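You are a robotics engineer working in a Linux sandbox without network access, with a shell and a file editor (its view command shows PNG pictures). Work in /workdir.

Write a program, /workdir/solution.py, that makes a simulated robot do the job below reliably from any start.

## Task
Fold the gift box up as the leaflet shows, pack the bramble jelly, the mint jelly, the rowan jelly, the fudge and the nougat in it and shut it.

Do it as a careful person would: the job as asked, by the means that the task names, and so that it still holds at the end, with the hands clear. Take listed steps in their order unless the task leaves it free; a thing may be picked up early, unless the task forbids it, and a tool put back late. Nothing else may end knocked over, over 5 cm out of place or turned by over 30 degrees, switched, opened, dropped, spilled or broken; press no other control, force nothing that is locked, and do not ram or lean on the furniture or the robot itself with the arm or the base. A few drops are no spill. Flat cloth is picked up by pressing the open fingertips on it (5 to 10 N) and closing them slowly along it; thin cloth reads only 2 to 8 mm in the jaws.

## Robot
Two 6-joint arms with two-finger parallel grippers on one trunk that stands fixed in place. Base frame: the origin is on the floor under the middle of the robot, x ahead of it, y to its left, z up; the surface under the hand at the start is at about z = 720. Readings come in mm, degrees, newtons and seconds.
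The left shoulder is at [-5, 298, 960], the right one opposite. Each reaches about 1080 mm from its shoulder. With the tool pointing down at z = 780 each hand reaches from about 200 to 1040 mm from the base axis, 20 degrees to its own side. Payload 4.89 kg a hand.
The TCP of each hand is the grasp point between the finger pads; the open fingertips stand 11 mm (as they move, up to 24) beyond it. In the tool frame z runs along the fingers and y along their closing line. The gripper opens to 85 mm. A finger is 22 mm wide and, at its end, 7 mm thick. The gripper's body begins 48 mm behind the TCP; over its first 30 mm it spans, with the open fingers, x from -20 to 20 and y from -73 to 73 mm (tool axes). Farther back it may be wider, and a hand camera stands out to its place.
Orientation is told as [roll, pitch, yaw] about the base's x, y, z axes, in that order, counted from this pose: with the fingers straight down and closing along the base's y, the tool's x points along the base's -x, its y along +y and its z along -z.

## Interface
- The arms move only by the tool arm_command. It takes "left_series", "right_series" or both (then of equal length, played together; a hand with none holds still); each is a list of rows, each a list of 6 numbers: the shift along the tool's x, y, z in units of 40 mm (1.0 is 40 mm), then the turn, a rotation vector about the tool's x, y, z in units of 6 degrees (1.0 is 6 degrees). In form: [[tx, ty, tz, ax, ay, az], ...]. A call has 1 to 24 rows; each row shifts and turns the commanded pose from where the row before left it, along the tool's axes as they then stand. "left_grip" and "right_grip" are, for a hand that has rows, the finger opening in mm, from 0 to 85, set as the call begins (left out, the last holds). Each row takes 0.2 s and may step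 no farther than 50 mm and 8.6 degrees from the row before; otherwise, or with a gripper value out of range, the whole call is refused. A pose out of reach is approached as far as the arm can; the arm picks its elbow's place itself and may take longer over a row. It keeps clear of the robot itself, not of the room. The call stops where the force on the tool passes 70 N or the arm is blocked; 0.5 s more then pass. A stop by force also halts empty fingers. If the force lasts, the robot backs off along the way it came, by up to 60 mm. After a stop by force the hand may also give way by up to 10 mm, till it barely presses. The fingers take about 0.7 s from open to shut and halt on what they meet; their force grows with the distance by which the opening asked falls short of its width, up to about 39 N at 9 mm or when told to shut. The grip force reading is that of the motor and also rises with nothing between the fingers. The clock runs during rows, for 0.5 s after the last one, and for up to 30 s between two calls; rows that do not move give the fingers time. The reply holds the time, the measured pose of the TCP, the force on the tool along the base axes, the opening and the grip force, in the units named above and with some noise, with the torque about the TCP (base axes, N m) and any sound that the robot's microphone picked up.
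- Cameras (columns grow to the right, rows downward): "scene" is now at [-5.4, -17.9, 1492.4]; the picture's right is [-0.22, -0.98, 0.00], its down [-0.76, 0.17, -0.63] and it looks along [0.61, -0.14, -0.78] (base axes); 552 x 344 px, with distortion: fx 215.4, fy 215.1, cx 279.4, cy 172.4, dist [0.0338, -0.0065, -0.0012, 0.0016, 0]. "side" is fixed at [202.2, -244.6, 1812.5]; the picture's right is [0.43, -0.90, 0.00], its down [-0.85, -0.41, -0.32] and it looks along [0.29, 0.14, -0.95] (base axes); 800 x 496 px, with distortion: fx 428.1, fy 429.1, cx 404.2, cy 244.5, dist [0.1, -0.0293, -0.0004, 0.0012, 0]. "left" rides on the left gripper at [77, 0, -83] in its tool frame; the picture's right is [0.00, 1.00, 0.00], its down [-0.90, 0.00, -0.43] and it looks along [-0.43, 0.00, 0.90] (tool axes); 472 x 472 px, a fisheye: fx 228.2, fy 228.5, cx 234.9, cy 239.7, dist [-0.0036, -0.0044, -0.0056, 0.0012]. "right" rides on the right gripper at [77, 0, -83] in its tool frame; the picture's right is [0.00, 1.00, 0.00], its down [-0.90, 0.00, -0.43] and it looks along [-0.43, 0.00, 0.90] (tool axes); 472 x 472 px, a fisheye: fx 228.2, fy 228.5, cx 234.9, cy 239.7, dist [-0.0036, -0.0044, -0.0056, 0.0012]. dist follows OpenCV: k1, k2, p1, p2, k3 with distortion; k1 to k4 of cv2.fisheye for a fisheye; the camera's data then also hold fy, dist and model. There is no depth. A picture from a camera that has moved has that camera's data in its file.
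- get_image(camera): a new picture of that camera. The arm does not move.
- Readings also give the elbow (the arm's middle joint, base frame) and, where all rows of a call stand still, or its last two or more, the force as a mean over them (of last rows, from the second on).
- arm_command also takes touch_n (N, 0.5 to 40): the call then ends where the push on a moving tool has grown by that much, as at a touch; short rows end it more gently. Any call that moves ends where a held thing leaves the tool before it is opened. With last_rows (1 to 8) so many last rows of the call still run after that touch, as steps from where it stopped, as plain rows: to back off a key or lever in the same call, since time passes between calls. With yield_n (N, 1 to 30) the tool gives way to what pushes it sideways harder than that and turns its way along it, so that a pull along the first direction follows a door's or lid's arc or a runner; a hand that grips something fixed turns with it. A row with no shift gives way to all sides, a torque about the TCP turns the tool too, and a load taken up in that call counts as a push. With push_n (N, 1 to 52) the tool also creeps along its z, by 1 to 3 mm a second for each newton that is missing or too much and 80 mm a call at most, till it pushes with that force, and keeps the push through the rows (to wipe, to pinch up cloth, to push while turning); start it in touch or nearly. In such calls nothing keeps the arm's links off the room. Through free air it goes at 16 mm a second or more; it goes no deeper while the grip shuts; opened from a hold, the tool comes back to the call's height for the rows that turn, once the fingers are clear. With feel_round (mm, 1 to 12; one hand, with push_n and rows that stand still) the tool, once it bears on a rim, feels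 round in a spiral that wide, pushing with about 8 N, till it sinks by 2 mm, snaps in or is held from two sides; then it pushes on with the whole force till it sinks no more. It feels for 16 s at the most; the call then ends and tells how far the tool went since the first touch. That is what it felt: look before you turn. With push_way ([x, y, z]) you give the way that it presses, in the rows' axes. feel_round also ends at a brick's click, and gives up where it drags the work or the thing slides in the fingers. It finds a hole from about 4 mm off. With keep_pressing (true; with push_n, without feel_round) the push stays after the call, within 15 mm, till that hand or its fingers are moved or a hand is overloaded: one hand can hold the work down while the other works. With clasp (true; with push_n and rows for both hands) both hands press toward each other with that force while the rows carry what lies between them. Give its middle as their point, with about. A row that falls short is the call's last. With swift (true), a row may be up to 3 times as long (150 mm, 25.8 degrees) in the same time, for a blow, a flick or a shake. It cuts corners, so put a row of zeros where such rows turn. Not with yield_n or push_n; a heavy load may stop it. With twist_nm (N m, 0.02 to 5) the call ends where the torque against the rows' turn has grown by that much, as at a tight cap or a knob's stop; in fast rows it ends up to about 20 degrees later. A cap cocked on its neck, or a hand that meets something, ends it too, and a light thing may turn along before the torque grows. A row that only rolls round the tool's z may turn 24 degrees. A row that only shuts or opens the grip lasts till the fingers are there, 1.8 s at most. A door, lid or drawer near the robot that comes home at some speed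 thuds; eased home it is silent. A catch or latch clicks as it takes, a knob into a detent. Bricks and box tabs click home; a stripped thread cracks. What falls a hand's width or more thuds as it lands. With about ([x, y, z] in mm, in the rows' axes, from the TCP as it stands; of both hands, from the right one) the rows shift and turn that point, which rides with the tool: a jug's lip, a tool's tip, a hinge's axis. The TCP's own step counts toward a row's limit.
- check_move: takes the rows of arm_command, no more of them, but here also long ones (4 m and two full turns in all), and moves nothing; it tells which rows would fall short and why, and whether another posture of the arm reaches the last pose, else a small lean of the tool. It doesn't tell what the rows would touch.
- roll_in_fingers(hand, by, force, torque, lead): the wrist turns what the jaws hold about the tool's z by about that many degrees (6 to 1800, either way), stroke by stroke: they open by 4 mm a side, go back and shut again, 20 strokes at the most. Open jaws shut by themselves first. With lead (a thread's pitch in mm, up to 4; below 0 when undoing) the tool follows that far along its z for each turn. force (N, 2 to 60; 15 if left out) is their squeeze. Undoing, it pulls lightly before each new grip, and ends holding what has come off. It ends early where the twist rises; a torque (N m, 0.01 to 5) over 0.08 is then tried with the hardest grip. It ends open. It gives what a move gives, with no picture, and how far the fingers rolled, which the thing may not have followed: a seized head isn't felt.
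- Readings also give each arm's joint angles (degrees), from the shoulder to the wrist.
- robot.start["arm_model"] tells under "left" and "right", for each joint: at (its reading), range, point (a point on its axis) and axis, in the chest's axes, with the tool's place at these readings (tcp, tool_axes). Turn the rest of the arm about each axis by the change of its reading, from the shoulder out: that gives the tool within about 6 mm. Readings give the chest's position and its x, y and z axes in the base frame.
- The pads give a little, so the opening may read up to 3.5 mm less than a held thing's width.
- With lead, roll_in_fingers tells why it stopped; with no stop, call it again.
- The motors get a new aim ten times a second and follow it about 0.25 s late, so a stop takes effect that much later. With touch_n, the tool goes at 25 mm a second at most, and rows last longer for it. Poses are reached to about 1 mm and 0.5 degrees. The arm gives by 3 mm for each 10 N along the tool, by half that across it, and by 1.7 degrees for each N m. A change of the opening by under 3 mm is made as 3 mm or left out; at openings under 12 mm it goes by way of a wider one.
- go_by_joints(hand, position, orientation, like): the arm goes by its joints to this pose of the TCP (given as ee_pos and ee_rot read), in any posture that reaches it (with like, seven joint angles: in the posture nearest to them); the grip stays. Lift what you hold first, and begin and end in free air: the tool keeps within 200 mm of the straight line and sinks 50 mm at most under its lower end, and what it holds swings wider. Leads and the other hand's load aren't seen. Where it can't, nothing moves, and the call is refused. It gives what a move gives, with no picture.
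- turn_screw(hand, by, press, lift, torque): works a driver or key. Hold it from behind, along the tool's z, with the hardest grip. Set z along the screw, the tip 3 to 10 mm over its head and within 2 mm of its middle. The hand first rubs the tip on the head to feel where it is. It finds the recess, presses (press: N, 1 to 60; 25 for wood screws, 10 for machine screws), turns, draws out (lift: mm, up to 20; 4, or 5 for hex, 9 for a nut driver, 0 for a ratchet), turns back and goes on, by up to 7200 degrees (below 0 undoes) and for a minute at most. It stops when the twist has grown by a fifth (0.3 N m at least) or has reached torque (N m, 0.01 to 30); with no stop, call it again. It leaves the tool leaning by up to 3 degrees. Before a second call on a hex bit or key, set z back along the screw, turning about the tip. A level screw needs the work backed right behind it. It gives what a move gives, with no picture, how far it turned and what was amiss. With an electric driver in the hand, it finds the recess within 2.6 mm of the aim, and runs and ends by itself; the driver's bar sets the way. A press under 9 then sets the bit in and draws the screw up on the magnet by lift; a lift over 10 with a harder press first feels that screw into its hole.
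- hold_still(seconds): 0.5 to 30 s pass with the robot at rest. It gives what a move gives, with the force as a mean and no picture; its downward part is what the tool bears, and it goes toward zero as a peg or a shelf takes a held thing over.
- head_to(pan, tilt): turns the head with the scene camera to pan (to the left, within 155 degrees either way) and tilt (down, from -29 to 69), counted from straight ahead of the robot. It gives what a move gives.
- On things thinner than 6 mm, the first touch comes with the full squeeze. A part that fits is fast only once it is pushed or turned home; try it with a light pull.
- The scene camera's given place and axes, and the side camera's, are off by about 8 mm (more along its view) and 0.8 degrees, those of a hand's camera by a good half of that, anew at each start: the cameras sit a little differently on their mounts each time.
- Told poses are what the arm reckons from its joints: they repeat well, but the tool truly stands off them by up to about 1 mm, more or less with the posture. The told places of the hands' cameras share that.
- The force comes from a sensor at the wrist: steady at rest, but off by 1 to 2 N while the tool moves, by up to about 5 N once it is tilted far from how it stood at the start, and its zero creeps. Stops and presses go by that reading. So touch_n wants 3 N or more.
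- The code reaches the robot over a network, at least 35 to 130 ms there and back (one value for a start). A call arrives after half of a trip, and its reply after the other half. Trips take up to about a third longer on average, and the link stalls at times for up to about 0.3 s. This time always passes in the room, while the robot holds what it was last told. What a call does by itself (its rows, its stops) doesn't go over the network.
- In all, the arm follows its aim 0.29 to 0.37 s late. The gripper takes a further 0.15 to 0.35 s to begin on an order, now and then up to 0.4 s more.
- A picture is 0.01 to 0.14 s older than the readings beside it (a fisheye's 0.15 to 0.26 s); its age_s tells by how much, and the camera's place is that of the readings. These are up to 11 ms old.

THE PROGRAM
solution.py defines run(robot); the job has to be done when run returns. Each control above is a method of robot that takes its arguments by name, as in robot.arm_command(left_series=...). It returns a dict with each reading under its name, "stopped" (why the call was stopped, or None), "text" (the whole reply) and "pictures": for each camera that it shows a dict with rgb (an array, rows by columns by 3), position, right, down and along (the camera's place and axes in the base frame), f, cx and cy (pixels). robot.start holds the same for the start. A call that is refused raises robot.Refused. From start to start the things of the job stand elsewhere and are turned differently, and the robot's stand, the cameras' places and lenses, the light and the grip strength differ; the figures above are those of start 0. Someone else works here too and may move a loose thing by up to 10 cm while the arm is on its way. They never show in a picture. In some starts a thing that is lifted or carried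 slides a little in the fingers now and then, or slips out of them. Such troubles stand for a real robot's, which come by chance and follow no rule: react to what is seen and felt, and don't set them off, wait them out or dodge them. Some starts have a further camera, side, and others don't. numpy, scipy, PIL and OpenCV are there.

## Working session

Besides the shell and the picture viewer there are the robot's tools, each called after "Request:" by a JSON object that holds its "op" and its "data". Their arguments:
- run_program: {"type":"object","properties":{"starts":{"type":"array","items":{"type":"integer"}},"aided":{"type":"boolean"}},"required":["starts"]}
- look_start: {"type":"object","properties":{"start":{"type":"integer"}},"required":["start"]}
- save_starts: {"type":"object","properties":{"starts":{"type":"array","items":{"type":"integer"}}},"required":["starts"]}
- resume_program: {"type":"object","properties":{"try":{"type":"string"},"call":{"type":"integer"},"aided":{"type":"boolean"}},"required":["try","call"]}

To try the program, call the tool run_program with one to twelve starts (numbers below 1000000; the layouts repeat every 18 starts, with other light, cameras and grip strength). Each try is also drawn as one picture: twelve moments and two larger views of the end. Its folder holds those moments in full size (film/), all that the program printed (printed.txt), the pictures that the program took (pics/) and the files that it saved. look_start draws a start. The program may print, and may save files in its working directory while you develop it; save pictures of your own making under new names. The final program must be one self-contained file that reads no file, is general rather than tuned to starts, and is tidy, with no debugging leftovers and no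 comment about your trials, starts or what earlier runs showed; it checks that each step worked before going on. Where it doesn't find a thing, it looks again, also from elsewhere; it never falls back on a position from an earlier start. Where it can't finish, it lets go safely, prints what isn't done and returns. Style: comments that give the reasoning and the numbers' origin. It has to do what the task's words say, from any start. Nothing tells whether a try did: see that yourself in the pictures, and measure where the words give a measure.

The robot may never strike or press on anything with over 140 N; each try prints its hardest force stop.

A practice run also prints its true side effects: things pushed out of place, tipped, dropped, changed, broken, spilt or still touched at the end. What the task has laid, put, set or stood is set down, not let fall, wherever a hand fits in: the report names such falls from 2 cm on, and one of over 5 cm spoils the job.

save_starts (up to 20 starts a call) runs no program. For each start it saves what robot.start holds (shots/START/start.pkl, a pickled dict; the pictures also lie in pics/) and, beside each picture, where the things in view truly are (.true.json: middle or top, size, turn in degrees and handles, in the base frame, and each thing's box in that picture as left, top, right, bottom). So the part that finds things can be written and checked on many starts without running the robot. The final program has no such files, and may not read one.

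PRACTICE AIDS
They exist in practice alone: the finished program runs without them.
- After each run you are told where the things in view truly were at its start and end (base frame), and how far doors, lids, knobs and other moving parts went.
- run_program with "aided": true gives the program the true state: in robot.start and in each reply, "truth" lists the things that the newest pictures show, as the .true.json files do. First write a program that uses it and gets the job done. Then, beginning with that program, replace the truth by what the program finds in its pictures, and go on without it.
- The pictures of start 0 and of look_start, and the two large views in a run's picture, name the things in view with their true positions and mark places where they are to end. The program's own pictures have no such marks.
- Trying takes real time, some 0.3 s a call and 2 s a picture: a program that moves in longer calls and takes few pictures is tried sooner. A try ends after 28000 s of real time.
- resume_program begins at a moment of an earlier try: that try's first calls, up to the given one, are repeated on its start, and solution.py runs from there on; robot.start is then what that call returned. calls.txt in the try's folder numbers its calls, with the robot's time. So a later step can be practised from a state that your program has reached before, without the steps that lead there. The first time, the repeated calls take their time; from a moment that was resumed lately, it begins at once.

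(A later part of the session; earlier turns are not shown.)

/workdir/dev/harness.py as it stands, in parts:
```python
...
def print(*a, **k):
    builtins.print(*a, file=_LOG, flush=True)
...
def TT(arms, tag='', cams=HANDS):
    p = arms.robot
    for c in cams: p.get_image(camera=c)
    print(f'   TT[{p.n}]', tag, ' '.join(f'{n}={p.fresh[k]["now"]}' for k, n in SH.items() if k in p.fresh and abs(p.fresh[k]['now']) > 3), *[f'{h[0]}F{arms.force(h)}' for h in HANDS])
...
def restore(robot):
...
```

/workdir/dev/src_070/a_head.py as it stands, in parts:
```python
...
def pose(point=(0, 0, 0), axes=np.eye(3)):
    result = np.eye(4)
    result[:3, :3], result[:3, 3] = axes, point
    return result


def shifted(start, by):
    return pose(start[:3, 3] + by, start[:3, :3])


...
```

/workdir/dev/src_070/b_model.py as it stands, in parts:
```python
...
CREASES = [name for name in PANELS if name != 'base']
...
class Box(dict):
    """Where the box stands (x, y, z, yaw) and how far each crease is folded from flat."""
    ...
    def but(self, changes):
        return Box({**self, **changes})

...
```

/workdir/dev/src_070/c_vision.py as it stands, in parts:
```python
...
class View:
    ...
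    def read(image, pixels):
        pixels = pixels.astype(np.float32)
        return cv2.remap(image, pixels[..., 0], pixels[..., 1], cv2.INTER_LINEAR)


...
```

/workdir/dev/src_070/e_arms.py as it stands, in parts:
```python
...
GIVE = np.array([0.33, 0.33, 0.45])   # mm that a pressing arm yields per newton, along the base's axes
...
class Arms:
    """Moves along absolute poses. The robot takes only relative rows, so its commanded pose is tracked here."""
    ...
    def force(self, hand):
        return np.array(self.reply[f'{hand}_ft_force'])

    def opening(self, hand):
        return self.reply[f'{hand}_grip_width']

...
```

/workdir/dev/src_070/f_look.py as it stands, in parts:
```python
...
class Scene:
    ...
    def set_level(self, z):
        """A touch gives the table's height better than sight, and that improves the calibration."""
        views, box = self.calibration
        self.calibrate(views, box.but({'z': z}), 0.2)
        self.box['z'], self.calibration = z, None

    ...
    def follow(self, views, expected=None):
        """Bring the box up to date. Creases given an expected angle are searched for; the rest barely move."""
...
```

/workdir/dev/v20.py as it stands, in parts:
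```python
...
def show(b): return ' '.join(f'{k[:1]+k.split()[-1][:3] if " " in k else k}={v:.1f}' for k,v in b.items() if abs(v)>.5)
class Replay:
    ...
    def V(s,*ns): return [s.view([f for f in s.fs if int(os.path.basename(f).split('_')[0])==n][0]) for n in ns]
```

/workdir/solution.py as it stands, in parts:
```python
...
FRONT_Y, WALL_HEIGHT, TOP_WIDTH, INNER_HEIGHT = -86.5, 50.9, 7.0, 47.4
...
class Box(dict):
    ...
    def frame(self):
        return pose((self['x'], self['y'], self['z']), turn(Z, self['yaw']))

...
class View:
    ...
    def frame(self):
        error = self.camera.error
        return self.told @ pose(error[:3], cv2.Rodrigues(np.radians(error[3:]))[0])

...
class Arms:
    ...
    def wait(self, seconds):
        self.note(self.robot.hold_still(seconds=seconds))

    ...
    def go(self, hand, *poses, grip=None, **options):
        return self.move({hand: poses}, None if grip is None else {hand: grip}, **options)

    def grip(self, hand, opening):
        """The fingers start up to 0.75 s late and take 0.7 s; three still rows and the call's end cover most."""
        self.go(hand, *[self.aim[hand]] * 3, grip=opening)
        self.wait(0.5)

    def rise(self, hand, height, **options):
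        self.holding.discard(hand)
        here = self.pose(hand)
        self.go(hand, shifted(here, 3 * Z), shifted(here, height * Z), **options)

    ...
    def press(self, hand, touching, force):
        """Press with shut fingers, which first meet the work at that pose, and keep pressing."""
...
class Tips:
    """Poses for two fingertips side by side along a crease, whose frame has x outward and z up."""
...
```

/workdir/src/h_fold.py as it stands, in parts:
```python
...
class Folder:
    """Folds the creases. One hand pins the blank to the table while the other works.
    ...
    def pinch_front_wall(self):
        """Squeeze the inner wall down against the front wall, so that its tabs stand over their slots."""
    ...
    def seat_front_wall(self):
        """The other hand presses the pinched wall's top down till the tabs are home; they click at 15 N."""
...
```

View /workdir/pics/a.png

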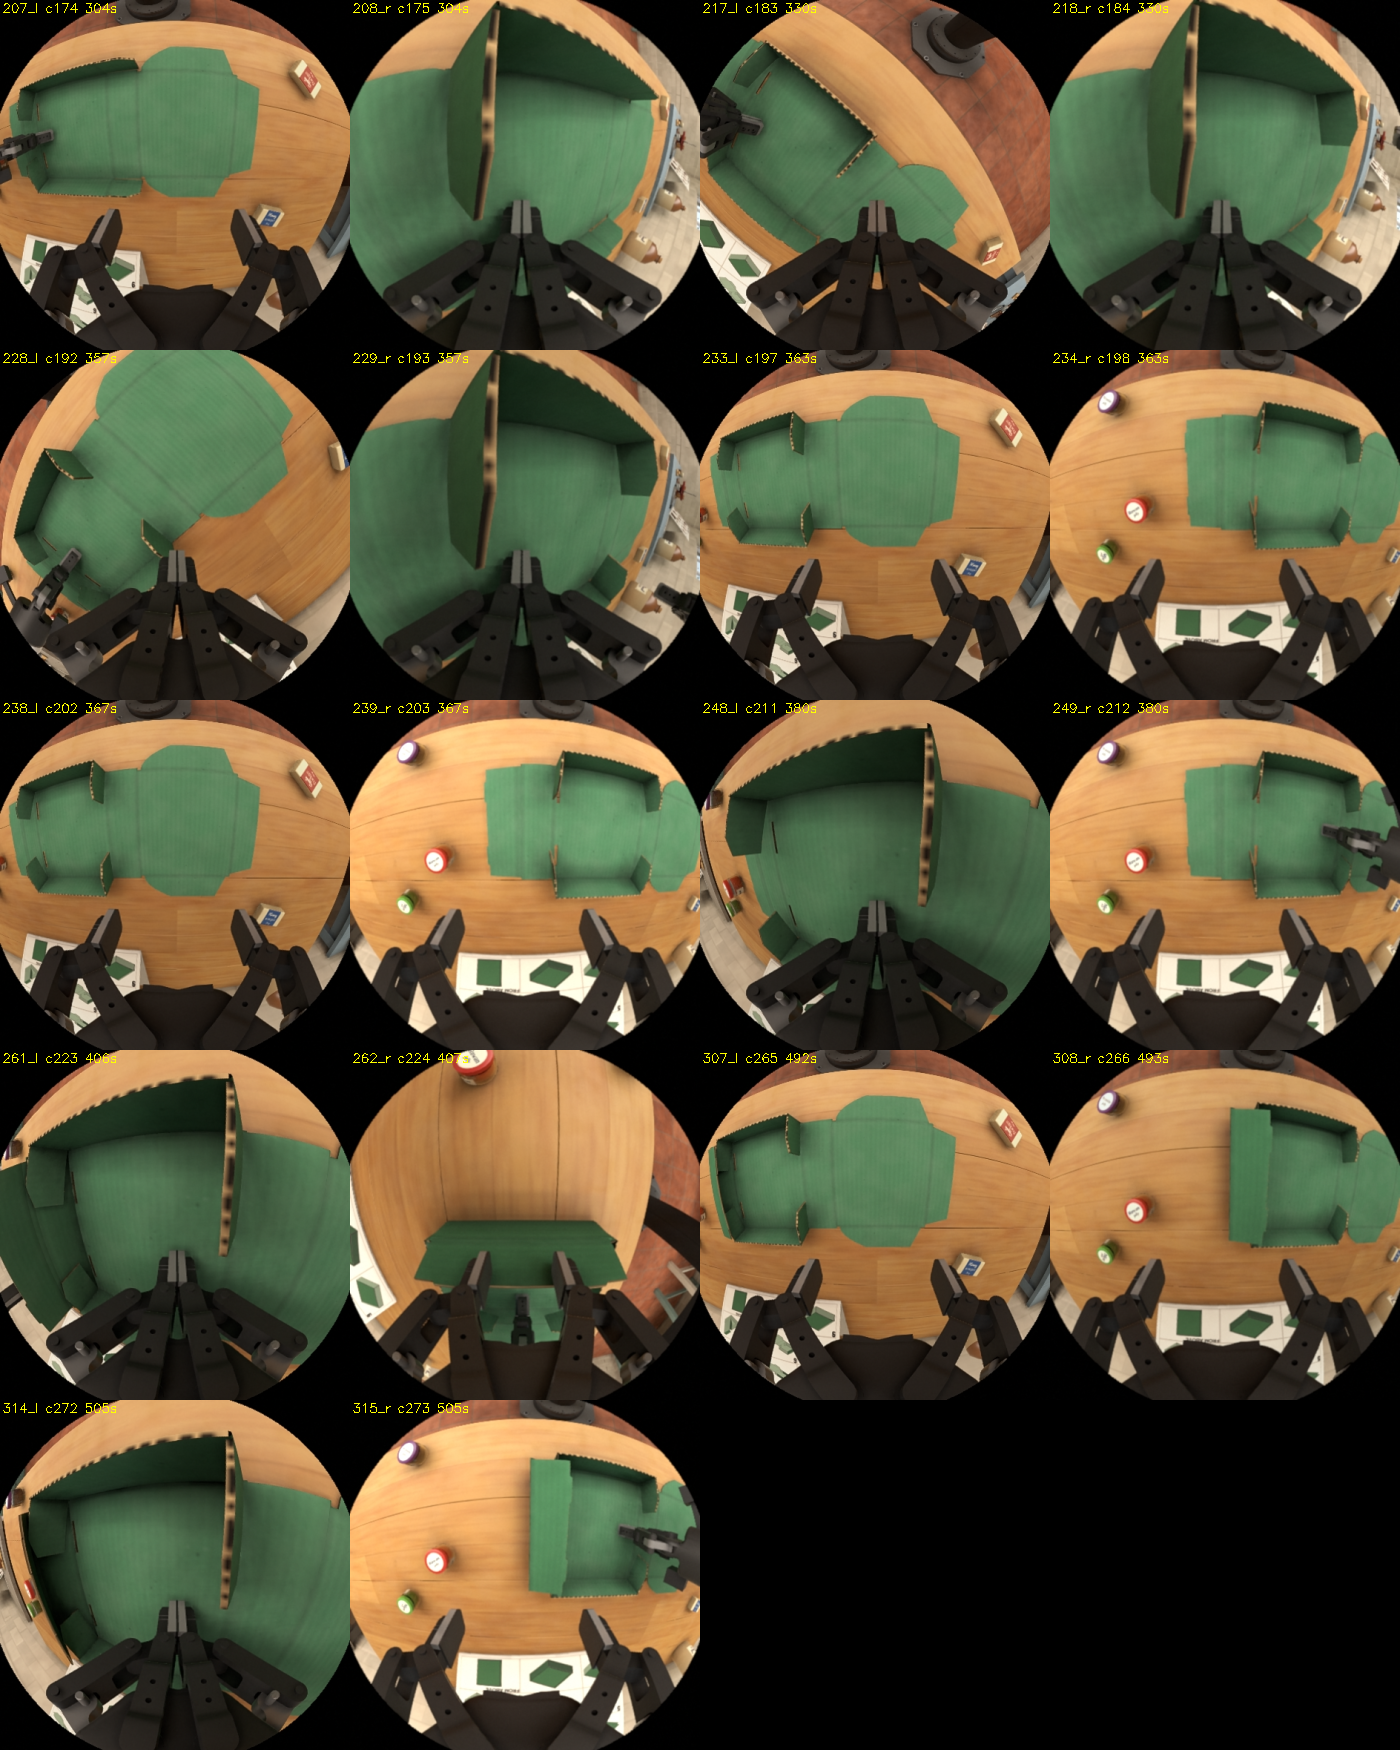

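```bash
cd /workdir && cat dev/mkstate.py dev/build.py; ls dev | tr '\n' ' '; ls -t dev/x7* dev/x6* 2>/dev/null | head -3; cat dev/x71*; cat dev/v20.py
```

```text
exec(open('/workdir/dev/v20.py').read())
import pickle
run=sys.argv[1]; x,y,yaw=map(float,sys.argv[2:5]); k=int(sys.argv[5])
r=Replay(run); sc=r.scene; sc.set_level(float(sys.argv[6]) if len(sys.argv)>6 else 720.3)
sc.box=Box(x=x,y=y,z=sc.box['z'],yaw=yaw).but({**{n:90 for n in CREASES if n not in('lid','back wall')},'flap':80,'left back ear':85,'right back ear':85,'back wall':3,'lid':-1})
fs=r.fs[:len(r.fs)-k]; v=[r.view(f) for f in fs[-9:-7]]; sc.follow(v,{k:sc.box[k] for k in Folder.ON_LID}); sc.spot(v,sc.items)
got=[int(l.split()[0]) for l in open(f'/workdir/runs/{run}/calls.txt') if 'get_image' in l]; n=got[len(fs)-8]
st=dict(n=n,aim={},holding=set(),clicks=2,mounts={h:c.error for h,c in sc.cameras.items()},gains={h:c.gain for h,c in sc.cameras.items()},box=dict(sc.box),items=[dict(i.__dict__) for i in sc.items],at=14,edge=sc.table.edge,room=np.minimum(sc.table.room,255).astype(np.uint8),site=dict(sc.box),begun=set())
pickle.dump(st,open(f'/workdir/runs/{run}/state_14.pkl','wb')); print(n,show(sc.box))
# usage: build.py exp.py [run state]   or   build.py final
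import sys, glob, base64, zlib, pickle
src = ''.join(open(f).read() for f in sorted(glob.glob('/workdir/src/*.py')))
if sys.argv[1] != 'final':
    src += open('/workdir/dev/harness.py').read()
    if len(sys.argv) > 2:
        f = sorted(glob.glob(f'/workdir/runs/{sys.argv[2]}*/state_{sys.argv[3]}.pkl'))[-1]; raw = open(f, 'rb').read()
        src += f'\nSTATE = {base64.b64encode(zlib.compress(raw))!r}\n'; print(f, 'call', pickle.loads(raw)['n'])
    src += f'\nCALL = {sys.argv[4] if len(sys.argv) > 4 else None}\n'
    src += open(f'/workdir/dev/{sys.argv[1]}.py').read()
open('/workdir/solution.py', 'w').write(src); compile(src, 'solution.py', 'exec')
__pycache__ aid.py build.py cam.py e1.py e10.py e11.py e12.py e13.py e14.py e15.py e2.py e3.py e4.py e5.py e6.py e7.py e8.py e9.py ed.py harness.py layouts.py lib0.py lib1.py log.sh m.py mkstate.py pk.sh sheet.py sheet2.py solution_062.py solution_070.py src_050 src_056 src_060 src_061 src_062 src_070 sum.sh t.py unused.py v1.py v10.py v11.py v12.py v13.py v14.py v15.py v16.py v2.py v20.py v21.py v22.py v23.py v24.py v3.py v4.py v5.py v6.py v7.py v8.py v9.py vlib.py when.py x1.py x2.py x3.py x4.py x5.py x6.py x7.py x71.py dev/x71.py
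dev/x7.py
dev/x6.py
BIAS = 6.0
def hook(arms, scene, mover):
    tuck0 = Folder.tuck_flap
    def tuck(s):
        t = arms.robot.fresh.get('gift box'); print('box', s.scene.box['y'], t and t['centre'])
        s.scene.box['y'] += BIAS; tuck0(s)
    Folder.tuck_flap = tuck
    move0 = Arms.move
    def move(s, paths, *a, **k):
        f = sys._getframe(1)
        if f.f_code.co_name == 'go': f = f.f_back
        r = move0(s, paths, *a, **k)
        if f.f_code.co_name in ('tuck_flap', 'shut_lid') and 'touch_n' in k:
            TT(s, f'{f.f_code.co_name}:{f.f_lineno} ok={r}'); print('      ', {k: arms.robot.fresh.get(k, {}).get('centre') for k in ('gift box', 'flap')})
        return r
    Arms.move = move

def run(robot):
    global STATE
    if 'STATE' in globals(): arms, scene, mover, begun, at = restore(robot)
    else:
        arms = Arms(Proxy(robot)); scene = Scene(arms); mover = Mover(arms, scene); begun = set(); at = 0
    arms.begun = begun
    hook(arms, scene, mover)
    for i, (what, how) in enumerate(steps(scene, mover, Folder(arms, scene, mover))):
        if i < at: continue
        if i: checkpoint(i, arms, scene, mover, what)
        for attempt in range(TRIES):
            try:
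                how(); break
            except (Trouble, robot.Refused) as e:
                print('TROUBLE', what, ':', e, [f'{f.name}:{f.lineno}' for f in traceback.extract_tb(e.__traceback__)][1:]); TT(arms)
                try: mover.let_go()
                except (Trouble, robot.Refused) as e: print('TROUBLE let go', e)
        else:
            print('GIVE UP'); return
        if i == 0: print('mounts', *[c.error for c in scene.cameras.values()], 'edge', scene.table.edge, [t.name for t in scene.items if t.frame is None])
        if i == 1: print('site', mover.site['x'], mover.site['y'], 'mounts', *[c.error for c in scene.cameras.values()])
        if i >= STOP: break
    arms.wait(5); TT(arms, 'END')
# offline tools for runs without checkpoints
import sys,glob,os,time; sys.path.insert(0,'/workdir/dev'); import cam
exec(''.join(open(f).read() for f in sorted(glob.glob('/workdir/src/*.py'))))
np.set_printoptions(precision=2,suppress=True,linewidth=200)
def files(run): return [f[:-4] for f in sorted(glob.glob(f'/workdir/runs/{run}/pics/*.png'), key=lambda f:int(os.path.basename(f).split('_')[0])) if not os.path.basename(f).startswith('000')]
def show(b): return ' '.join(f'{k[:1]+k.split()[-1][:3] if " " in k else k}={v:.1f}' for k,v in b.items() if abs(v)>.5)
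class Replay:
    def __init__(s, run, old=False, tint=None):
        s.fs=files(run); s.tint=tint; s.scene=sc=Scene(None); q=list(s.fs)
        if old:
            for c in sc.cameras.values(): c.gain=np.ones(3)
        sc.look=lambda *h: [s.view(q.pop(0)) for _ in h or HANDS]
        class A:
            move=lift_both=lambda *a,**k: None
        sc.arms=A(); sc.survey()
    def view(s,f):
        p=cam.load(f)
        if s.tint: p['rgb']=s.tint(p['rgb'],f.split('_')[-1])
        return View(s.scene.cameras[f.split('_')[-1]],p)
    def V(s,*ns): return [s.view([f for f in s.fs if int(os.path.basename(f).split('_')[0])==n][0]) for n in ns]
```

```bash
cd /workdir && cat dev/harness.py; cat dev/x7.py | head -30; for s in 400 401 402 403 404 405 406 407 408 409; do echo -n "$s: "; grep -c . runs/071_start$s/calls.txt; done
```

```text
# ================= dev harness
import pickle, base64, builtins, sys, traceback, time
np.set_printoptions(precision=1, suppress=True, linewidth=200)
_LOG = open('log.txt', 'w')
def print(*a, **k):
    builtins.print(*a, file=_LOG, flush=True)
SH = {'left side':'LS','right side':'RS','left front ear':'LFE','right front ear':'RFE','left back ear':'LBE','right back ear':'RBE','front wall':'FW','wall top':'WT','inner wall':'IW','back wall':'BW','lid':'LID','left wing':'LW','right wing':'RW','flap':'FL'}
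PROXY = []
class Proxy:
    def __init__(s, robot, n=0):
        PROXY[:] = [s]; s.r = robot; s.start = robot.start; s.n = n; s.Refused = robot.Refused; s.truth = {}; s.fresh = {}; s.t = 0; s.verbose = False
    def __getattr__(s, name):
        def call(**k):
            r = getattr(s.r, name)(**k); s.n += 1; s.t = r.get('time_s', s.t)
            odd = [l for l in r['text'].split('\n') if not re.match('time_s|left_|right_|chest|head pan|(left|right) joints allow|hardest press|stops so far', l)]
            if name != 'get_image': s.fresh = {}
            if odd and name != 'get_image': print(f'   [{s.n}] {where()}', ' | '.join(odd).split('; the commanded pose')[0].replace('the force on the tool changed by as much as was asked', 'TOUCH')[:230])
            if name == 'arm_command' and s.verbose: print(f'   [{s.n}] {where()}', *[f'{h[0]}: F{np.array(r[h+"_ft_force"])} w{r[h+"_grip_width"]}' for h in HANDS if h+'_series' in k])
            for t in r.get('truth', []) if name == 'get_image' else []:
                key = t['name'].replace('gift box ', '').replace('lid wing', 'wing').replace('lid flap', 'flap'); s.truth[key] = t; s.fresh[key] = t
            return r
        return call
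def where():
    return '>'.join(f'{f.name}:{f.lineno}' for f in traceback.extract_stack() if f.name not in ('<module>', 'call', 'where', 'go', 'move', 'run', 'follow_', 'attempt', '_follow', 'report', '<lambda>') and 'solution' in f.filename)[-60:]
_follow0 = Scene.follow
def _follow(s, views, *a):
    try:
        SHARES.clear(); _follow0(s, views, *a); sh = '/'.join('%.2f' % x for x in SHARES)
    except Trouble:
        report(s, 'FAILED ' + '/'.join('%.2f' % x for x in SHARES)); raise
    report(s, sh)
SHARES = []
_share0 = share
def share(sup):
    SHARES.append(_share0(sup)); return SHARES[-1]
Scene.follow = _follow
def report(s, tag=''):
    p = s.arms.robot; b = s.box; t = p.fresh.get('gift box')
    out = f'[{p.n}] t={p.t:.0f} {where()} {tag} box {b["x"]:.1f} {b["y"]:.1f} {b["z"]:.1f} {b["yaw"]:.1f}'
    if t: out += f' (err {b["x"]-t["centre"][0]:.1f} {b["y"]-t["centre"][1]:.1f} {wrap(b["yaw"]-t["yaw"]):.1f})'
    for k, n in SH.items():
        tr = p.fresh.get(k, {}).get('now')
        if (abs(b[k]) > 3 or (tr and abs(tr) > 3)) and not (abs(b[k] - 90) < 6 and abs((tr or 90) - 90) < 6 and n not in ('BW', 'LID')): out += f' {n}={b[k]:.0f}' + (f'/{tr:.0f}' if tr is not None else '')
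    print(out)
def TT(arms, tag='', cams=HANDS):
    p = arms.robot
    for c in cams: p.get_image(camera=c)
    print(f'   TT[{p.n}]', tag, ' '.join(f'{n}={p.fresh[k]["now"]}' for k, n in SH.items() if k in p.fresh and abs(p.fresh[k]['now']) > 3), *[f'{h[0]}F{arms.force(h)}' for h in HANDS])
TRIES, STOP = 6, 99
_init0 = Folder.__init__
def _init(s, arms, *a):
    _init0(s, arms, *a); s.begun = arms.begun
Folder.__init__ = _init
def hook(arms, scene, mover): pass
_ch0 = Mover.check_hold
def _ch(s, hand, grasp, ok):
    print(f'   hold[{s.arms.robot.n}] {grasp.item.name[:3]} a{grasp.across} y{grasp.yaw:.0f} l{grasp.lean}>{grasp.end_lean:.0f} t{grasp.tilt} w={s.arms.opening(hand)} g={s.arms.reply[hand+"_gripper_force"]} z={s.arms.pose(hand)[2,3]:.1f} F{s.arms.force(hand)}' + ('' if ok else ' STOPPED'))
    _ch0(s, hand, grasp, ok)
Mover.check_hold = _ch
_spot0 = Scene.spot
def _spot(s, views, items, *a):
    seen = _spot0(s, views, items, *a); p = s.arms.robot; out = []
    for i in items:
        t = p.fresh.get(i.name)
        if i in seen and t:
            e = i.place - t['centre'][:2]
            if len(items) == 1 or np.abs(e).max() > 8: out.append(f'{i.name[:3]} at {i.place} err {e}' + ('' if i.is_jar else f' {wrap(math.degrees(math.atan2(i.frame[1,0],i.frame[0,0]))-t["yaw"],180):.0f}') + f' z{t["centre"][2]}')
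        elif len(items) == 1 or i in seen: out.append(f'{i.name[:3]} {"seen at %s" % i.place if i in seen else "NOT SEEN"} truth {t}')
    if out: print(f'   spot[{p.n}]', *out)
    return seen
Scene.spot = _spot
_ff0 = find_fallen
def find_fallen(item, views, *a):
    q, f = _ff0(item, views, *a); t = PROXY[0].fresh.get(item.name) or {}
    print(f'   fallen[{PROXY[0].n}] {where()[-30:]} {item.name[:3]} q={q:.2f} at {f[:3,3]} top {f[:3,2]} x {f[:3,0]} | truth', t.get('centre'), t.get('tilt'))
    return q, f
def checkpoint(name, arms, scene, mover, what=''):
    p = arms.robot
    st = dict(n=p.n, aim=arms.aim, holding=arms.holding, clicks=arms.clicks, mounts={h: c.error for h, c in scene.cameras.items()}, gains={h: c.gain for h, c in scene.cameras.items()}, box=dict(scene.box), items=[dict(i.__dict__) for i in scene.items], at=name,
              edge=scene.table.edge, room=np.minimum(scene.table.room, 255).astype(np.uint8), site=mover.site and dict(mover.site), begun=set(arms.begun))
    pickle.dump(st, open(f'state_{name}.pkl', 'wb')); print(f'== {name} {what}: call {p.n} t={p.t:.0f}')
def restore(robot):
    import zlib
    st = pickle.loads(zlib.decompress(base64.b64decode(STATE)))
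    arms = Arms(Proxy(robot, st['n'])); arms.aim, arms.holding, arms.clicks = st['aim'], st['holding'], st['clicks']
    scene = Scene(arms); scene.box = Box(st['box'])
    for h, c in scene.cameras.items(): c.error, c.gain = st['mounts'][h], st.get('gains', {}).get(h, np.ones(3))
    for i, d in zip(scene.items, st['items']): 
        if 'frame' in d: i.frame, i.lost = d['frame'], d['lost']
        elif d['place'] is not None: i.stand(d['place'], d['yaw'], scene.floor(d['place']))
    scene.table = Table.__new__(Table); scene.table.grid = table_grid(2); scene.table.edge = st['edge']; scene.table.room = cv2.resize(st['room'], scene.table.grid.points.shape[1::-1]).astype(float)
    mover = Mover(arms, scene); mover.site = st['site'] and Box(st['site'])
    Scene.set_level = lambda s, z: (s.box.update(z=z), setattr(s, 'calibration', None)); scene.calibration = st['at'] == 1
    if CALL:
        arms.robot.n = CALL; arms.settle()
        if 8 <= st['at'] <= 12: scene.items[st['at'] - 8].lost = True
    return arms, scene, mover, st['begun'], st['at']

def spy(arms, names, cams=('right',)):
    """log the truth after every go() called directly from these functions"""
    go0 = Arms.go
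    def go(s, *a, **k):
        r = go0(s, *a, **k); f = sys._getframe(1)
        if f.f_code.co_name in names or f.f_code.co_name == 'grip' and f.f_back.f_code.co_name in names: TT(s, f'{f.f_code.co_name}:{f.f_lineno} w={s.opening(a[0])}', cams)
        return r
    Arms.go = go
BIAS = -2.0
def hook(arms, scene, mover):
    tuck0 = Folder.tuck_flap
    def tuck(s):
        t = arms.robot.fresh.get('gift box'); print('box', s.scene.box['y'], t and t['centre'])
        s.scene.box['y'] += BIAS; tuck0(s)
    Folder.tuck_flap = tuck
    move0 = Arms.move
    def move(s, paths, *a, **k):
        f = sys._getframe(1)
        if f.f_code.co_name == 'go': f = f.f_back
        r = move0(s, paths, *a, **k)
        if f.f_code.co_name in ('tuck_flap', 'shut_lid') and 'touch_n' in k:
            TT(s, f'{f.f_code.co_name}:{f.f_lineno} ok={r}'); print('      ', {k: arms.robot.fresh.get(k, {}).get('centre') for k in ('gift box', 'flap')})
        return r
    Arms.move = move
400: 698
401: 531
402: 562
403: 512
404: 503
405: 683
406: 540
407: 556
408: 564
409: 625
```

```bash
cd /workdir && python3 - <<'E'
import glob
# durations of the calls after the front wall's dwell
for s in range(400,410):
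    L=[l.split() for l in open(f'runs/071_start{s}/calls.txt')]
    t=[float(l[1]) for l in L]; k=[l[3] for l in L]
    d=[i for i in range(1,len(L)) if k[i]=='hold_still' and t[i]-t[i-1]>7.5]
    i=d[6]
    out=[]
    for j in range(i+1,i+40):
        if k[j]=='get_image': break
        out.append(f'{t[j]-t[j-1]:.1f}')
    print(s,L[i][0],' '.join(out))
E
cat > dev/mk5.py <<'E'
exec(open('/workdir/dev/v20.py').read())
import pickle
run=sys.argv[1]; x,y,yaw=map(float,sys.argv[2:5]); a,b,n=map(int,sys.argv[5:8])
r=Replay(run); sc=r.scene; sc.set_level(720.3)
sc.box=Box(x=x,y=y,z=sc.box['z'],yaw=yaw).but({k:80 for k in CREASES if 'side' in k or 'ear' in k})
sc.follow(r.V(a,a+1),{k:80 for k in CREASES if 'side' in k or 'ear' in k}); print(show(sc.box))
sc.box.update({'left front ear': 89, 'right front ear': 89, 'wall top': 7, 'inner wall': 6})
sc.follow(r.V(b,b+1),{'front wall':88}); print(show(sc.box))
st=dict(n=n,aim={},holding=set(),clicks=0,mounts={h:c.error for h,c in sc.cameras.items()},gains={h:c.gain for h,c in sc.cameras.items()},box=dict(sc.box),items=[dict(i.__dict__) for i in sc.items],at=5,edge=sc.table.edge,room=np.minimum(sc.table.room,255).astype(np.uint8),site=dict(sc.box),begun=set())
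pickle.dump(st,open(f'/workdir/runs/{run}/state_5.pkl','wb'))
E
python3 dev/mk5.py 071_start409 717 -90 0 238 261 231; cat dev/log.sh
```

```text
400 305 2.8 1.3 2.0 1.3 4.1 0.9 3.7 2.9 1.6 1.1 1.9 1.2 1.3 1.4 1.6 1.7 1.7 1.6 1.1 1.2 0.8 1.7 2.9 3.3 3.2 2.3 1.1 0.9 0.9 1.8 1.1 1.1 1.5 1.5 0.9 3.1 1.1
401 227 5.6 1.4 2.0 1.0 4.5 3.0 1.1 1.9 1.8 1.3 1.4 1.4 1.1 1.9 1.8 1.8 1.9 1.2 1.6 1.8 2.3 3.4 3.3 3.3 2.3 1.2 0.9 1.0 0.9 2.0 1.1 1.1 1.7 1.6 0.9 3.2 1.1
402 253 3.4 1.4 4.5 1.9 3.5 3.0 1.1 1.7 1.7 1.6 1.4 1.1 1.4 1.3 1.8 1.3 1.8 1.8 1.4 1.1 1.8 1.8 1.5 1.7 2.4 3.0 3.2 3.3 2.3 1.1 1.0 0.9 1.8 1.1 1.1 1.7 1.5 1.8 3.2
403 209 5.6 1.5 2.2 1.0 3.6 3.0 2.0 1.9 2.0 1.4 1.4 1.4 1.3 1.2 1.9 2.0 1.2 1.2 1.7 1.9 3.2 3.3 2.5 1.2 1.0 1.0 1.9 1.1 1.2 1.8 1.6 1.0 3.3 1.1
404 199 3.1 1.4 2.0 1.4 4.0 1.9 3.7 3.0 1.2 1.2 1.9 1.5 1.4 1.4 1.9 1.3 1.2 1.9 1.3 1.9 1.7 1.9 2.6 2.4 3.2 3.3 2.4 1.2 1.0 2.1 1.1 1.2 1.7 1.7 2.0 3.2 1.2
405 232 3.7 1.4 4.1 2.0 3.5 3.3 1.2 1.9 1.8 1.5 1.3 1.4 1.9 1.2 1.9 1.9 2.6 1.4 1.2 1.9 1.9 1.8 3.2 3.3 2.4 1.2 0.9 1.0 1.0 1.8 1.1 1.2 1.6 1.6 1.9 3.2 1.1
406 236 2.9 1.4 4.7 1.9 4.4 3.0 1.2 1.8 1.7 1.4 1.3 1.3 1.8 1.2 1.8 1.1 2.2 1.4 1.9 1.8 1.6 1.7 3.2 3.2 2.3 1.2 0.9 1.9 1.1 1.2 1.5 1.5 1.0 3.1 1.1
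407 221 2.8 1.3 4.9 1.0 4.4 3.0 1.8 1.1 1.1 1.4 1.3 2.0 1.1 1.2 1.8 2.3 1.8 2.0 1.6 1.8 3.1 3.3 2.3 1.1 0.9 1.0 0.9 1.9 1.1 1.1 1.6 1.6 1.1 4.1 1.1
408 229 4.4 1.3 3.1 1.9 3.5 2.9 1.2 1.8 1.8 1.3 1.3 1.4 1.8 1.1 1.1 2.0 1.8 1.1 2.1 1.7 3.1 3.3 2.3 1.1 0.9 1.0 0.9 2.0 1.0 1.1 1.5 1.6 0.9 4.0 1.1
409 229 3.4 1.4 4.3 1.9 3.8 2.9 1.8 1.8 1.8 1.4 1.3 1.4 1.2 1.1 1.2 1.2 1.1 1.8 1.7 1.7 3.2 3.3 2.3 1.2 0.9 1.8 1.1 1.2 1.6 1.7 3.5 1.0 0.9 3.2 1.1
lsid=76.6 lear=83.9 lear=87.7 rsid=76.0 rear=77.5 rear=84.8 x=712.2 y=-71.7 z=720.3
fwal=88.5 wtop=7.9 iwal=6.9 lsid=76.7 lear=89.0 lear=87.9 rsid=75.5 rear=88.7 rear=85.1 x=712.0 y=-70.5 z=720.3 yaw=-0.7
#!/bin/bash
# last run's logs
n=$(ls /workdir/runs | tail -1 | cut -c1-3); n=${1:-$n}
for d in /workdir/runs/${n}_*; do echo "#### $(basename $d)"; cat $d/log.txt | grep -v "left the tool" | cut -c1-${W:-210}; done
```

```bash
cd /workdir && cat > dev/x72.py <<'E'
def run(robot):
    arms, scene, mover, begun, at = restore(robot)
    arms.begun = begun
    f = Folder(arms, scene, mover)
    arms.aim['left'] = shifted(arms.pose('left'), -GIVE * arms.force('left')); arms.holding.add('left')
    print(arms.force('left'), arms.force('right'))
    move0 = Arms.move
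    def move(s, paths, *a, **k):
        r = move0(s, paths, *a, **k); fr = sys._getframe(1)
        while fr.f_code.co_name in ('go', 'grip', 'rise', 'press', 'lower'): fr = fr.f_back
        TT(s, f'{fr.f_code.co_name}:{fr.f_lineno} w={s.opening("right")} g={s.reply["right_gripper_force"]}', ('right', 'left')); print('        box', s.robot.fresh.get('gift box', {}).get('centre'))
        return r
    Arms.move = move
    TT(arms)
    f.pinch_front_wall(); f.seat_front_wall(); print('clicks', arms.clicks)
E
python3 dev/build.py x72 071_start409 5 231
```

```text
/workdir/runs/071_start409/state_5.pkl call 231
```

Request:
{"op": "resume_program", "data": {"try": "071_start409", "call": 231, "aided": true}}

```text
start 409: the program ran to its end; ended at 494 s after 89 calls; force stops 0; side effects: none; picture: runs/072_start409/film.png
truly, at the start (base frame, mm): gift box middle [712.0, -84.0, 721.0], turned -2.0 degrees; bramble jelly middle [566.0, -392.0, 741.0], turned 47.0 degrees; gift box inside top [712.0, -83.0, 723.0], turned -2.0 degrees; mint jelly middle [852.0, -454.0, 741.0], turned -39.0 degrees; rowan jelly middle [759.0, -348.0, 741.0], turned 115.0 degrees; fudge middle [606.0, 310.0, 732.0], turned -125.0 degrees; nougat middle [900.0, 342.0, 732.0], turned 74.0 degrees; gift box left lid wing middle [608.0, 142.0, 721.0], turned to 0.0 degrees (shut 90.0, open 0.0); gift box lid flap middle [723.0, 237.0, 721.0], turned to 0.0 degrees (shut 90.0, open 0.0); gift box lid middle [720.0, 135.0, 721.0], turned to 0.0 degrees (shut 90.0, open 0.0); gift box left back ear middle [594.0, 31.0, 721.0], turned to 0.0 degrees (shut 90.0, open 0.0); gift box inner wall middle [706.0, -254.0, 721.0], turned to -0.0 degrees (shut 90.0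, open 0.0); gift box back wall middle [716.0, 28.0, 721.0], turned to -0.0 degrees (shut 90.0, open 0.0); gift box wall top middle [707.0, -226.0, 721.0], turned to -0.0 degrees (shut 90.0, open 0.0); gift box left front ear middle [586.0, -193.0, 721.0], turned to -0.0 degrees (shut 90.0, open 0.0); gift box front wall middle [708.0, -197.0, 721.0], turned to -0.0 degrees (shut 90.0, open 0.0)
truly, at the end (base frame, mm): gift box middle [715.0, -79.0, 722.0], turned -1.0 degrees; bramble jelly middle [566.0, -392.0, 741.0], turned 47.0 degrees; gift box inside top [715.0, -78.0, 723.0], turned -1.0 degrees; mint jelly middle [852.0, -454.0, 741.0], turned -39.0 degrees; rowan jelly middle [759.0, -348.0, 741.0], turned 115.0 degrees; fudge middle [598.0, 378.0, 732.0], turned -126.0 degrees; nougat middle [900.0, 342.0, 732.0], turned 74.0 degrees; gift box inner wall middle [713.0, -173.0, 777.0], turned to 70.7 degrees (shut 90.0, open 0.0); gift box wall top middle [713.0, -197.0, 766.0], turned to 38.0 degrees (shut 90.0, open 0.0); gift box left front ear middle [641.0, -166.0, 751.0], turned to 82.3 degrees (shut 90.0, open 0.0); gift box front wall middle [713.0, -181.0, 742.0], turned to 53.0 degrees (shut 90.0, open 0.0); gift box right back ear middle [788.0, 5.0, 751.0], turned to 85.2 degrees (shut 90.0, open 0.0); gift box right front ear middle [785.0, -168.0, 751.0], turned to 80.7 degrees (shut 90.0, open 0.0); gift box left side middle [614.0, -78.0, 747.0], turned to 80.6 degrees (shut 90.0, open 0.0); gift box right side middle [815.0, -81.0, 747.0], turned to 80.9 degrees (shut 90.0, open 0.0); gift box back wall middle [716.0, 33.0, 722.0], turned to -0.0 degrees (shut 90.0, open 0.0)
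truly, parts that move: gift box left lid wing turns from 90 (shut) to 0 (open) degrees: 0 at the start, 0 to 0 on the way, 0 at the end; gift box lid flap turns from 90 (shut) to 0 (open) degrees: 0 at the start, 0 to 0 on the way, 0 at the end; gift box lid turns from 90 (shut) to 0 (open) degrees: 0 at the start, -0.1 to 0 on the way, -0 at the end; gift box left back ear turns from 90 (shut) to 0 (open) degrees: 0 at the start, -2.8 to 148.9 on the way, 88.2 at the end; gift box inner wall turns from 90 (shut) to 0 (open) degrees: -0 at the start, -0 to 119.6 on the way, 70.7 at the end; gift box back wall turns from 90 (shut) to 0 (open) degrees: -0 at the start, -0 to -0 on the way, -0 at the end; gift box wall top turns from 90 (shut) to 0 (open) degrees: -0 at the start, -0 to 70 on the way, 38 at the end; gift box left front ear turns from 90 (shut) to 0 (open) degrees: -0 at the start, -2.8 to 139.2 on the way, 82.3 at the end
```

```bash
cd /workdir && python3 dev/build.py final; W=230 bash dev/log.sh
```

```text
#### 072_start409
[ 3.3  2.9 24.8] [0.  0.5 2.8]
   TT[233]  LS=84.4 LFE=86.4 RFE=86.4 LBE=88.3 RBE=85.5 FW=69.8 WT=45.4 IW=64.4 lF[ 3.3  2.9 24.8] rF[0.  0.5 2.8]
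   TT[236] pinch_front_wall:1639 w=72.8 g=0.0 LS=80.6 RS=80.3 LFE=82.3 LBE=88.3 RBE=85.5 FW=52.8 WT=32.8 IW=47.2 lF[ 3.1  2.5 25.7] rF[ 0.5 -0.5 -5.3]
        box [714.0, -69.0, 721.0]
   TT[239] pinch_front_wall:1640 w=73.2 g=0.9 LS=79.2 LFE=86.0 RFE=85.7 LBE=88.3 RBE=85.5 FW=75.5 WT=32.7 IW=47.2 lF[ 3.1  2.1 25.5] rF[ 0.3 -3.5 -3.9]
        box [714.0, -69.0, 721.0]
   TT[242] pinch_front_wall:1648 w=66.4 g=1.4 LS=79.0 LFE=86.2 RFE=85.9 LBE=88.3 RBE=85.5 FW=76.5 WT=32.7 IW=47.2 lF[ 3.3  2.8 25.6] rF[-0.9 -1.1 -4.8]
        box [714.0, -69.0, 721.0]
   TT[245] pinch_front_wall:1648 w=60.1 g=1.3 LS=78.9 LFE=86.2 RFE=85.9 LBE=88.3 RBE=85.5 FW=76.4 WT=32.7 IW=47.2 lF[ 3.2  2.4 25.5] rF[-0.5 -1.8 -4.7]
        box [714.0, -69.0, 721.0]
   TT[248] pinch_front_wall:1648 w=53.2 g=0.4 LS=78.8 LFE=86.8 RFE=86.5 LBE=88.3 RBE=85.5 FW=78.9 WT=35.0 IW=48.8 lF[ 3.1  1.8 25.6] rF[ 0.6 -0.8 -3. ]
        box [714.0, -69.0, 721.0]
   TT[251] pinch_front_wall:1648 w=48.9 g=2.6 LS=79.0 LFE=87.6 RFE=91.2 LBE=88.3 RBE=85.5 FW=82.1 WT=30.1 IW=63.4 lF[ 3.5  1.7 25.2] rF[-1.9  1.   2.4]
        box [714.0, -69.0, 721.0]
   TT[254] pinch_front_wall:1648 w=46.8 g=4.3 LS=80.2 LFE=91.2 RFE=94.9 LBE=88.3 RBE=85.5 FW=85.0 WT=28.7 IW=70.4 lF[ 3.4  2.  25.3] rF[0.  2.4 6.6]
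        box [714.0, -69.0, 721.0]
   TT[257] pinch_front_wall:1648 w=45.6 g=6.0 LS=81.6 LFE=95.5 RFE=99.2 LBE=88.3 RBE=85.5 FW=88.8 WT=26.3 IW=77.2 lF[ 3.9  2.  25.4] rF[-0.5  4.4 11.9]
        box [714.0, -69.0, 721.0]
   TT[260] pinch_front_wall:1648 w=42.4 g=0.8 LS=84.3 LFE=89.1 RFE=89.1 LBE=88.3 RBE=85.5 FW=86.8 WT=47.1 IW=76.5 lF[ 3.   1.6 25.6] rF[0.9 0.4 3.1]
        box [714.0, -69.0, 721.0]
   TT[263] pinch_front_wall:1648 w=38.8 g=0.5 LS=84.9 LFE=89.2 RFE=89.2 LBE=88.3 RBE=85.5 FW=87.5 WT=49.6 IW=82.3 lF[ 3.   2.3 25.9] rF[0.3 0.4 4.8]
        box [714.0, -69.0, 721.0]
   TT[266] pinch_front_wall:1648 w=33.6 g=3.0 LS=85.4 LFE=89.3 RFE=89.3 LBE=88.3 RBE=85.5 FW=88.0 WT=49.8 IW=90.8 lF[ 3.2  2.1 25.3] rF[0.3 0.3 5.3]
        box [714.0, -69.0, 721.0]
   TT[270] move:781 w=29.5 g=2.2 LS=86.3 LFE=89.4 RFE=89.4 LBE=88.3 RBE=85.5 FW=88.4 WT=52.1 IW=97.6 lF[-7.5  4.9 25.5] rF[ 1.1  0.3 -0.7]
        box [714.0, -69.0, 721.0]
   TT[273] pinch_front_wall:1648 w=29.5 g=2.2 LS=86.3 LFE=89.5 RFE=89.5 LBE=88.3 RBE=85.5 FW=88.5 WT=52.1 IW=97.6 lF[-6.4  4.4 25. ] rF[-2.6 -0.5  1.3]
        box [715.0, -69.0, 721.0]
   TT[276] pinch_front_wall:1648 w=20.9 g=4.3 LS=87.0 LFE=89.5 RFE=89.5 LBE=88.3 RBE=85.5 FW=89.1 WT=55.5 IW=106.8 lF[-5.8  4.2 25. ] rF[2.  1.6 2.3]
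        box [715.0, -70.0, 721.0]
   TT[280] move:781 w=16.4 g=2.5 LS=87.6 LFE=89.6 RFE=89.6 LBE=88.3 RBE=85.5 FW=89.5 WT=58.4 IW=110.6 lF[-4.7  3.9 25.6] rF[ 1.7  1.2 -1. ]
        box [715.0, -70.0, 721.0]
   TT[283] pinch_front_wall:1648 w=16.4 g=2.2 LS=87.7 LFE=89.6 RFE=89.6 LBE=88.3 RBE=85.5 FW=89.5 WT=58.4 IW=111.0 lF[-4.2  3.1 25.6] rF[-1.2  3.1  1.1]
        box [715.0, -70.0, 721.0]
   TT[286] pinch_front_wall:1650 w=9.2 g=34.9 LS=87.8 LFE=89.9 RFE=89.9 LBE=88.3 RBE=85.5 FW=90.5 WT=59.9 IW=119.6 lF[-4.2  2.8 25.5] rF[2.2 3.7 0.2]
        box [715.0, -70.0, 721.0]
   TT[289] seat_front_wall:1656 w=9.2 g=35.0 LS=87.9 RS=87.9 LFE=90.0 RFE=90.0 LBE=88.3 RBE=85.5 FW=90.5 WT=60.1 IW=119.4 lF[ 1.3  0.  -1.5] rF[ 0.  -0.3 -0.1]
        box [716.0, -71.0, 723.0]
   TT[292] seat_front_wall:1661 w=9.2 g=34.8 LS=87.9 RS=87.9 LFE=90.0 RFE=90.0 LBE=88.3 RBE=85.5 FW=90.5 WT=60.1 IW=119.4 lF[ 1.5  0.1 -1.4] rF[ 0.  -0.3  0.1]
        box [716.0, -71.0, 724.0]
   TT[295] seat_front_wall:1661 w=9.2 g=34.9 LS=87.9 RS=87.9 LFE=90.0 RFE=90.0 LBE=88.3 RBE=85.5 FW=90.5 WT=60.1 IW=119.4 lF[ 1.4  0.1 -1.1] rF[-0.1 -0.1 -0.4]
        box [716.0, -71.0, 724.0]
   TT[298] seat_front_wall:1661 w=9.2 g=34.8 LS=88.0 RS=88.0 LFE=89.9 RFE=89.9 LBE=88.3 RBE=85.5 FW=90.5 WT=60.6 IW=118.9 lF[-5.3  3.7 21.5] rF[ 2.9 -0.8 -4.4]
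        box [716.0, -71.0, 723.0]
   TT[301] seat_front_wall:1661 w=9.2 g=34.7 LS=88.0 RS=88.0 LFE=89.9 RFE=89.9 LBE=88.3 RBE=85.5 FW=90.5 WT=60.7 IW=118.8 lF[ 1.   1.9 24.9] rF[ 2.5 -0.4 -5. ]
        box [716.0, -71.0, 722.0]
   TT[304] seat_front_wall:1661 w=9.2 g=34.9 LS=88.0 RS=88.0 LFE=89.9 RFE=89.9 LBE=88.3 RBE=85.5 FW=90.4 WT=60.8 IW=118.7 lF[ 0.3  2.5 27.3] rF[ 1.9 -0.4 -6.2]
        box [716.0, -71.0, 722.0]
   TT[307] seat_front_wall:1661 w=9.2 g=35.0 LS=88.0 RS=88.0 LFE=89.9 RFE=89.9 LBE=88.3 RBE=85.5 FW=90.4 WT=60.9 IW=118.6 lF[ 0.2  2.4 29.1] rF[ 2.4 -0.4 -6.5]
        box [716.0, -72.0, 722.0]
   TT[310] seat_front_wall:1662 w=40.0 g=0.1 LS=88.3 RS=88.3 LFE=89.6 RFE=89.6 LBE=88.3 RBE=85.5 FW=89.7 WT=70.0 IW=107.1 lF[ 1.1  3.1 27.7] rF[0.3 0.  1.3]
        box [716.0, -72.0, 722.0]
   TT[314] seat_front_wall:1663 w=40.0 g=1.0 LS=87.5 RS=87.5 LFE=89.4 RFE=89.4 LBE=88.2 RBE=85.5 FW=87.7 WT=53.0 IW=96.1 lF[ 1.2 -0.1 -1.7] rF[-0.1  1.   2. ]
        box [715.0, -79.0, 722.0]
   TT[317] seat_front_wall:1664 w=40.0 g=0.6 LS=87.5 RS=87.5 LFE=89.4 RFE=89.4 LBE=88.2 RBE=85.4 FW=87.5 WT=52.4 IW=94.6 lF[ 1.2  0.1 -1.8] rF[-0.3  1.5  1.9]
        box [715.0, -81.0, 722.0]
   TT[320] seat_front_wall:1665 w=40.0 g=0.1 LS=80.6 RS=80.9 LFE=82.3 RFE=80.7 RBE=85.2 FW=53.0 WT=38.0 IW=70.7 lF[ 1.6 -0.2 -1.5] rF[0.9 0.3 0.3]
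        box [715.0, -79.0, 722.0]
clicks 0
```

```bash
cd /workdir && cmp solution.py dev/solution_070.py && echo same && cat > dev/x73.py <<'E'
def seat(s):
    arms, hand = s.arms, s.lid_hand
    finger = Tips(s.frame(72, FRONT_Y, 90), 0)
    arms.rise(hand, 125)
    arms.press(hand, finger((TOP_WIDTH, WALL_HEIGHT + 6), lean=30, face=0), 32)
    TT(arms, f'pressed w={arms.opening("right")} g={arms.reply["right_gripper_force"]}')
    arms.grip(s.front_hand, 12)
    TT(arms, f'loose w={arms.opening("right")} g={arms.reply["right_gripper_force"]}')
    arms.wait(2)
    TT(arms, f'wait w={arms.opening("right")} g={arms.reply["right_gripper_force"]}')
    arms.grip(s.front_hand, 0)
    TT(arms, f'tight w={arms.opening("right")} g={arms.reply["right_gripper_force"]}')
    arms.grip(s.front_hand, 12)
    TT(arms, f'loose w={arms.opening("right")} g={arms.reply["right_gripper_force"]}')
    arms.grip(s.front_hand, 40)
    TT(arms, f'open w={arms.opening("right")} g={arms.reply["right_gripper_force"]}')
    arms.rise(hand, 30)
    arms.go(hand, finger((130, 150), lean=30, face=0))
    arms.rise(s.front_hand, 100)
    TT(arms, 'end')
def run(robot):
    arms, scene, mover, begun, at = restore(robot)
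    arms.begun = begun
    f = Folder(arms, scene, mover)
    seat(f); print('clicks', arms.clicks)
E
sed -n 283,292p runs/072_start409/calls.txt | tr '\n' ';'; head -3 runs/072_start409/calls.txt; python3 dev/build.py x73 071_start409 5 286
```

```text
same
283 466.6 s get_image;284 468.3 s arm_command;285 468.4 s get_image;286 468.5 s get_image;287 470.3 s arm_command;288 470.4 s get_image;289 470.5 s get_image;290 473.7 s arm_command;291 473.8 s get_image;292 473.9 s get_image;1 1.6 s arm_command
2 3.5 s arm_command
3 4.7 s hold_still
/workdir/runs/071_start409/state_5.pkl call 231
```

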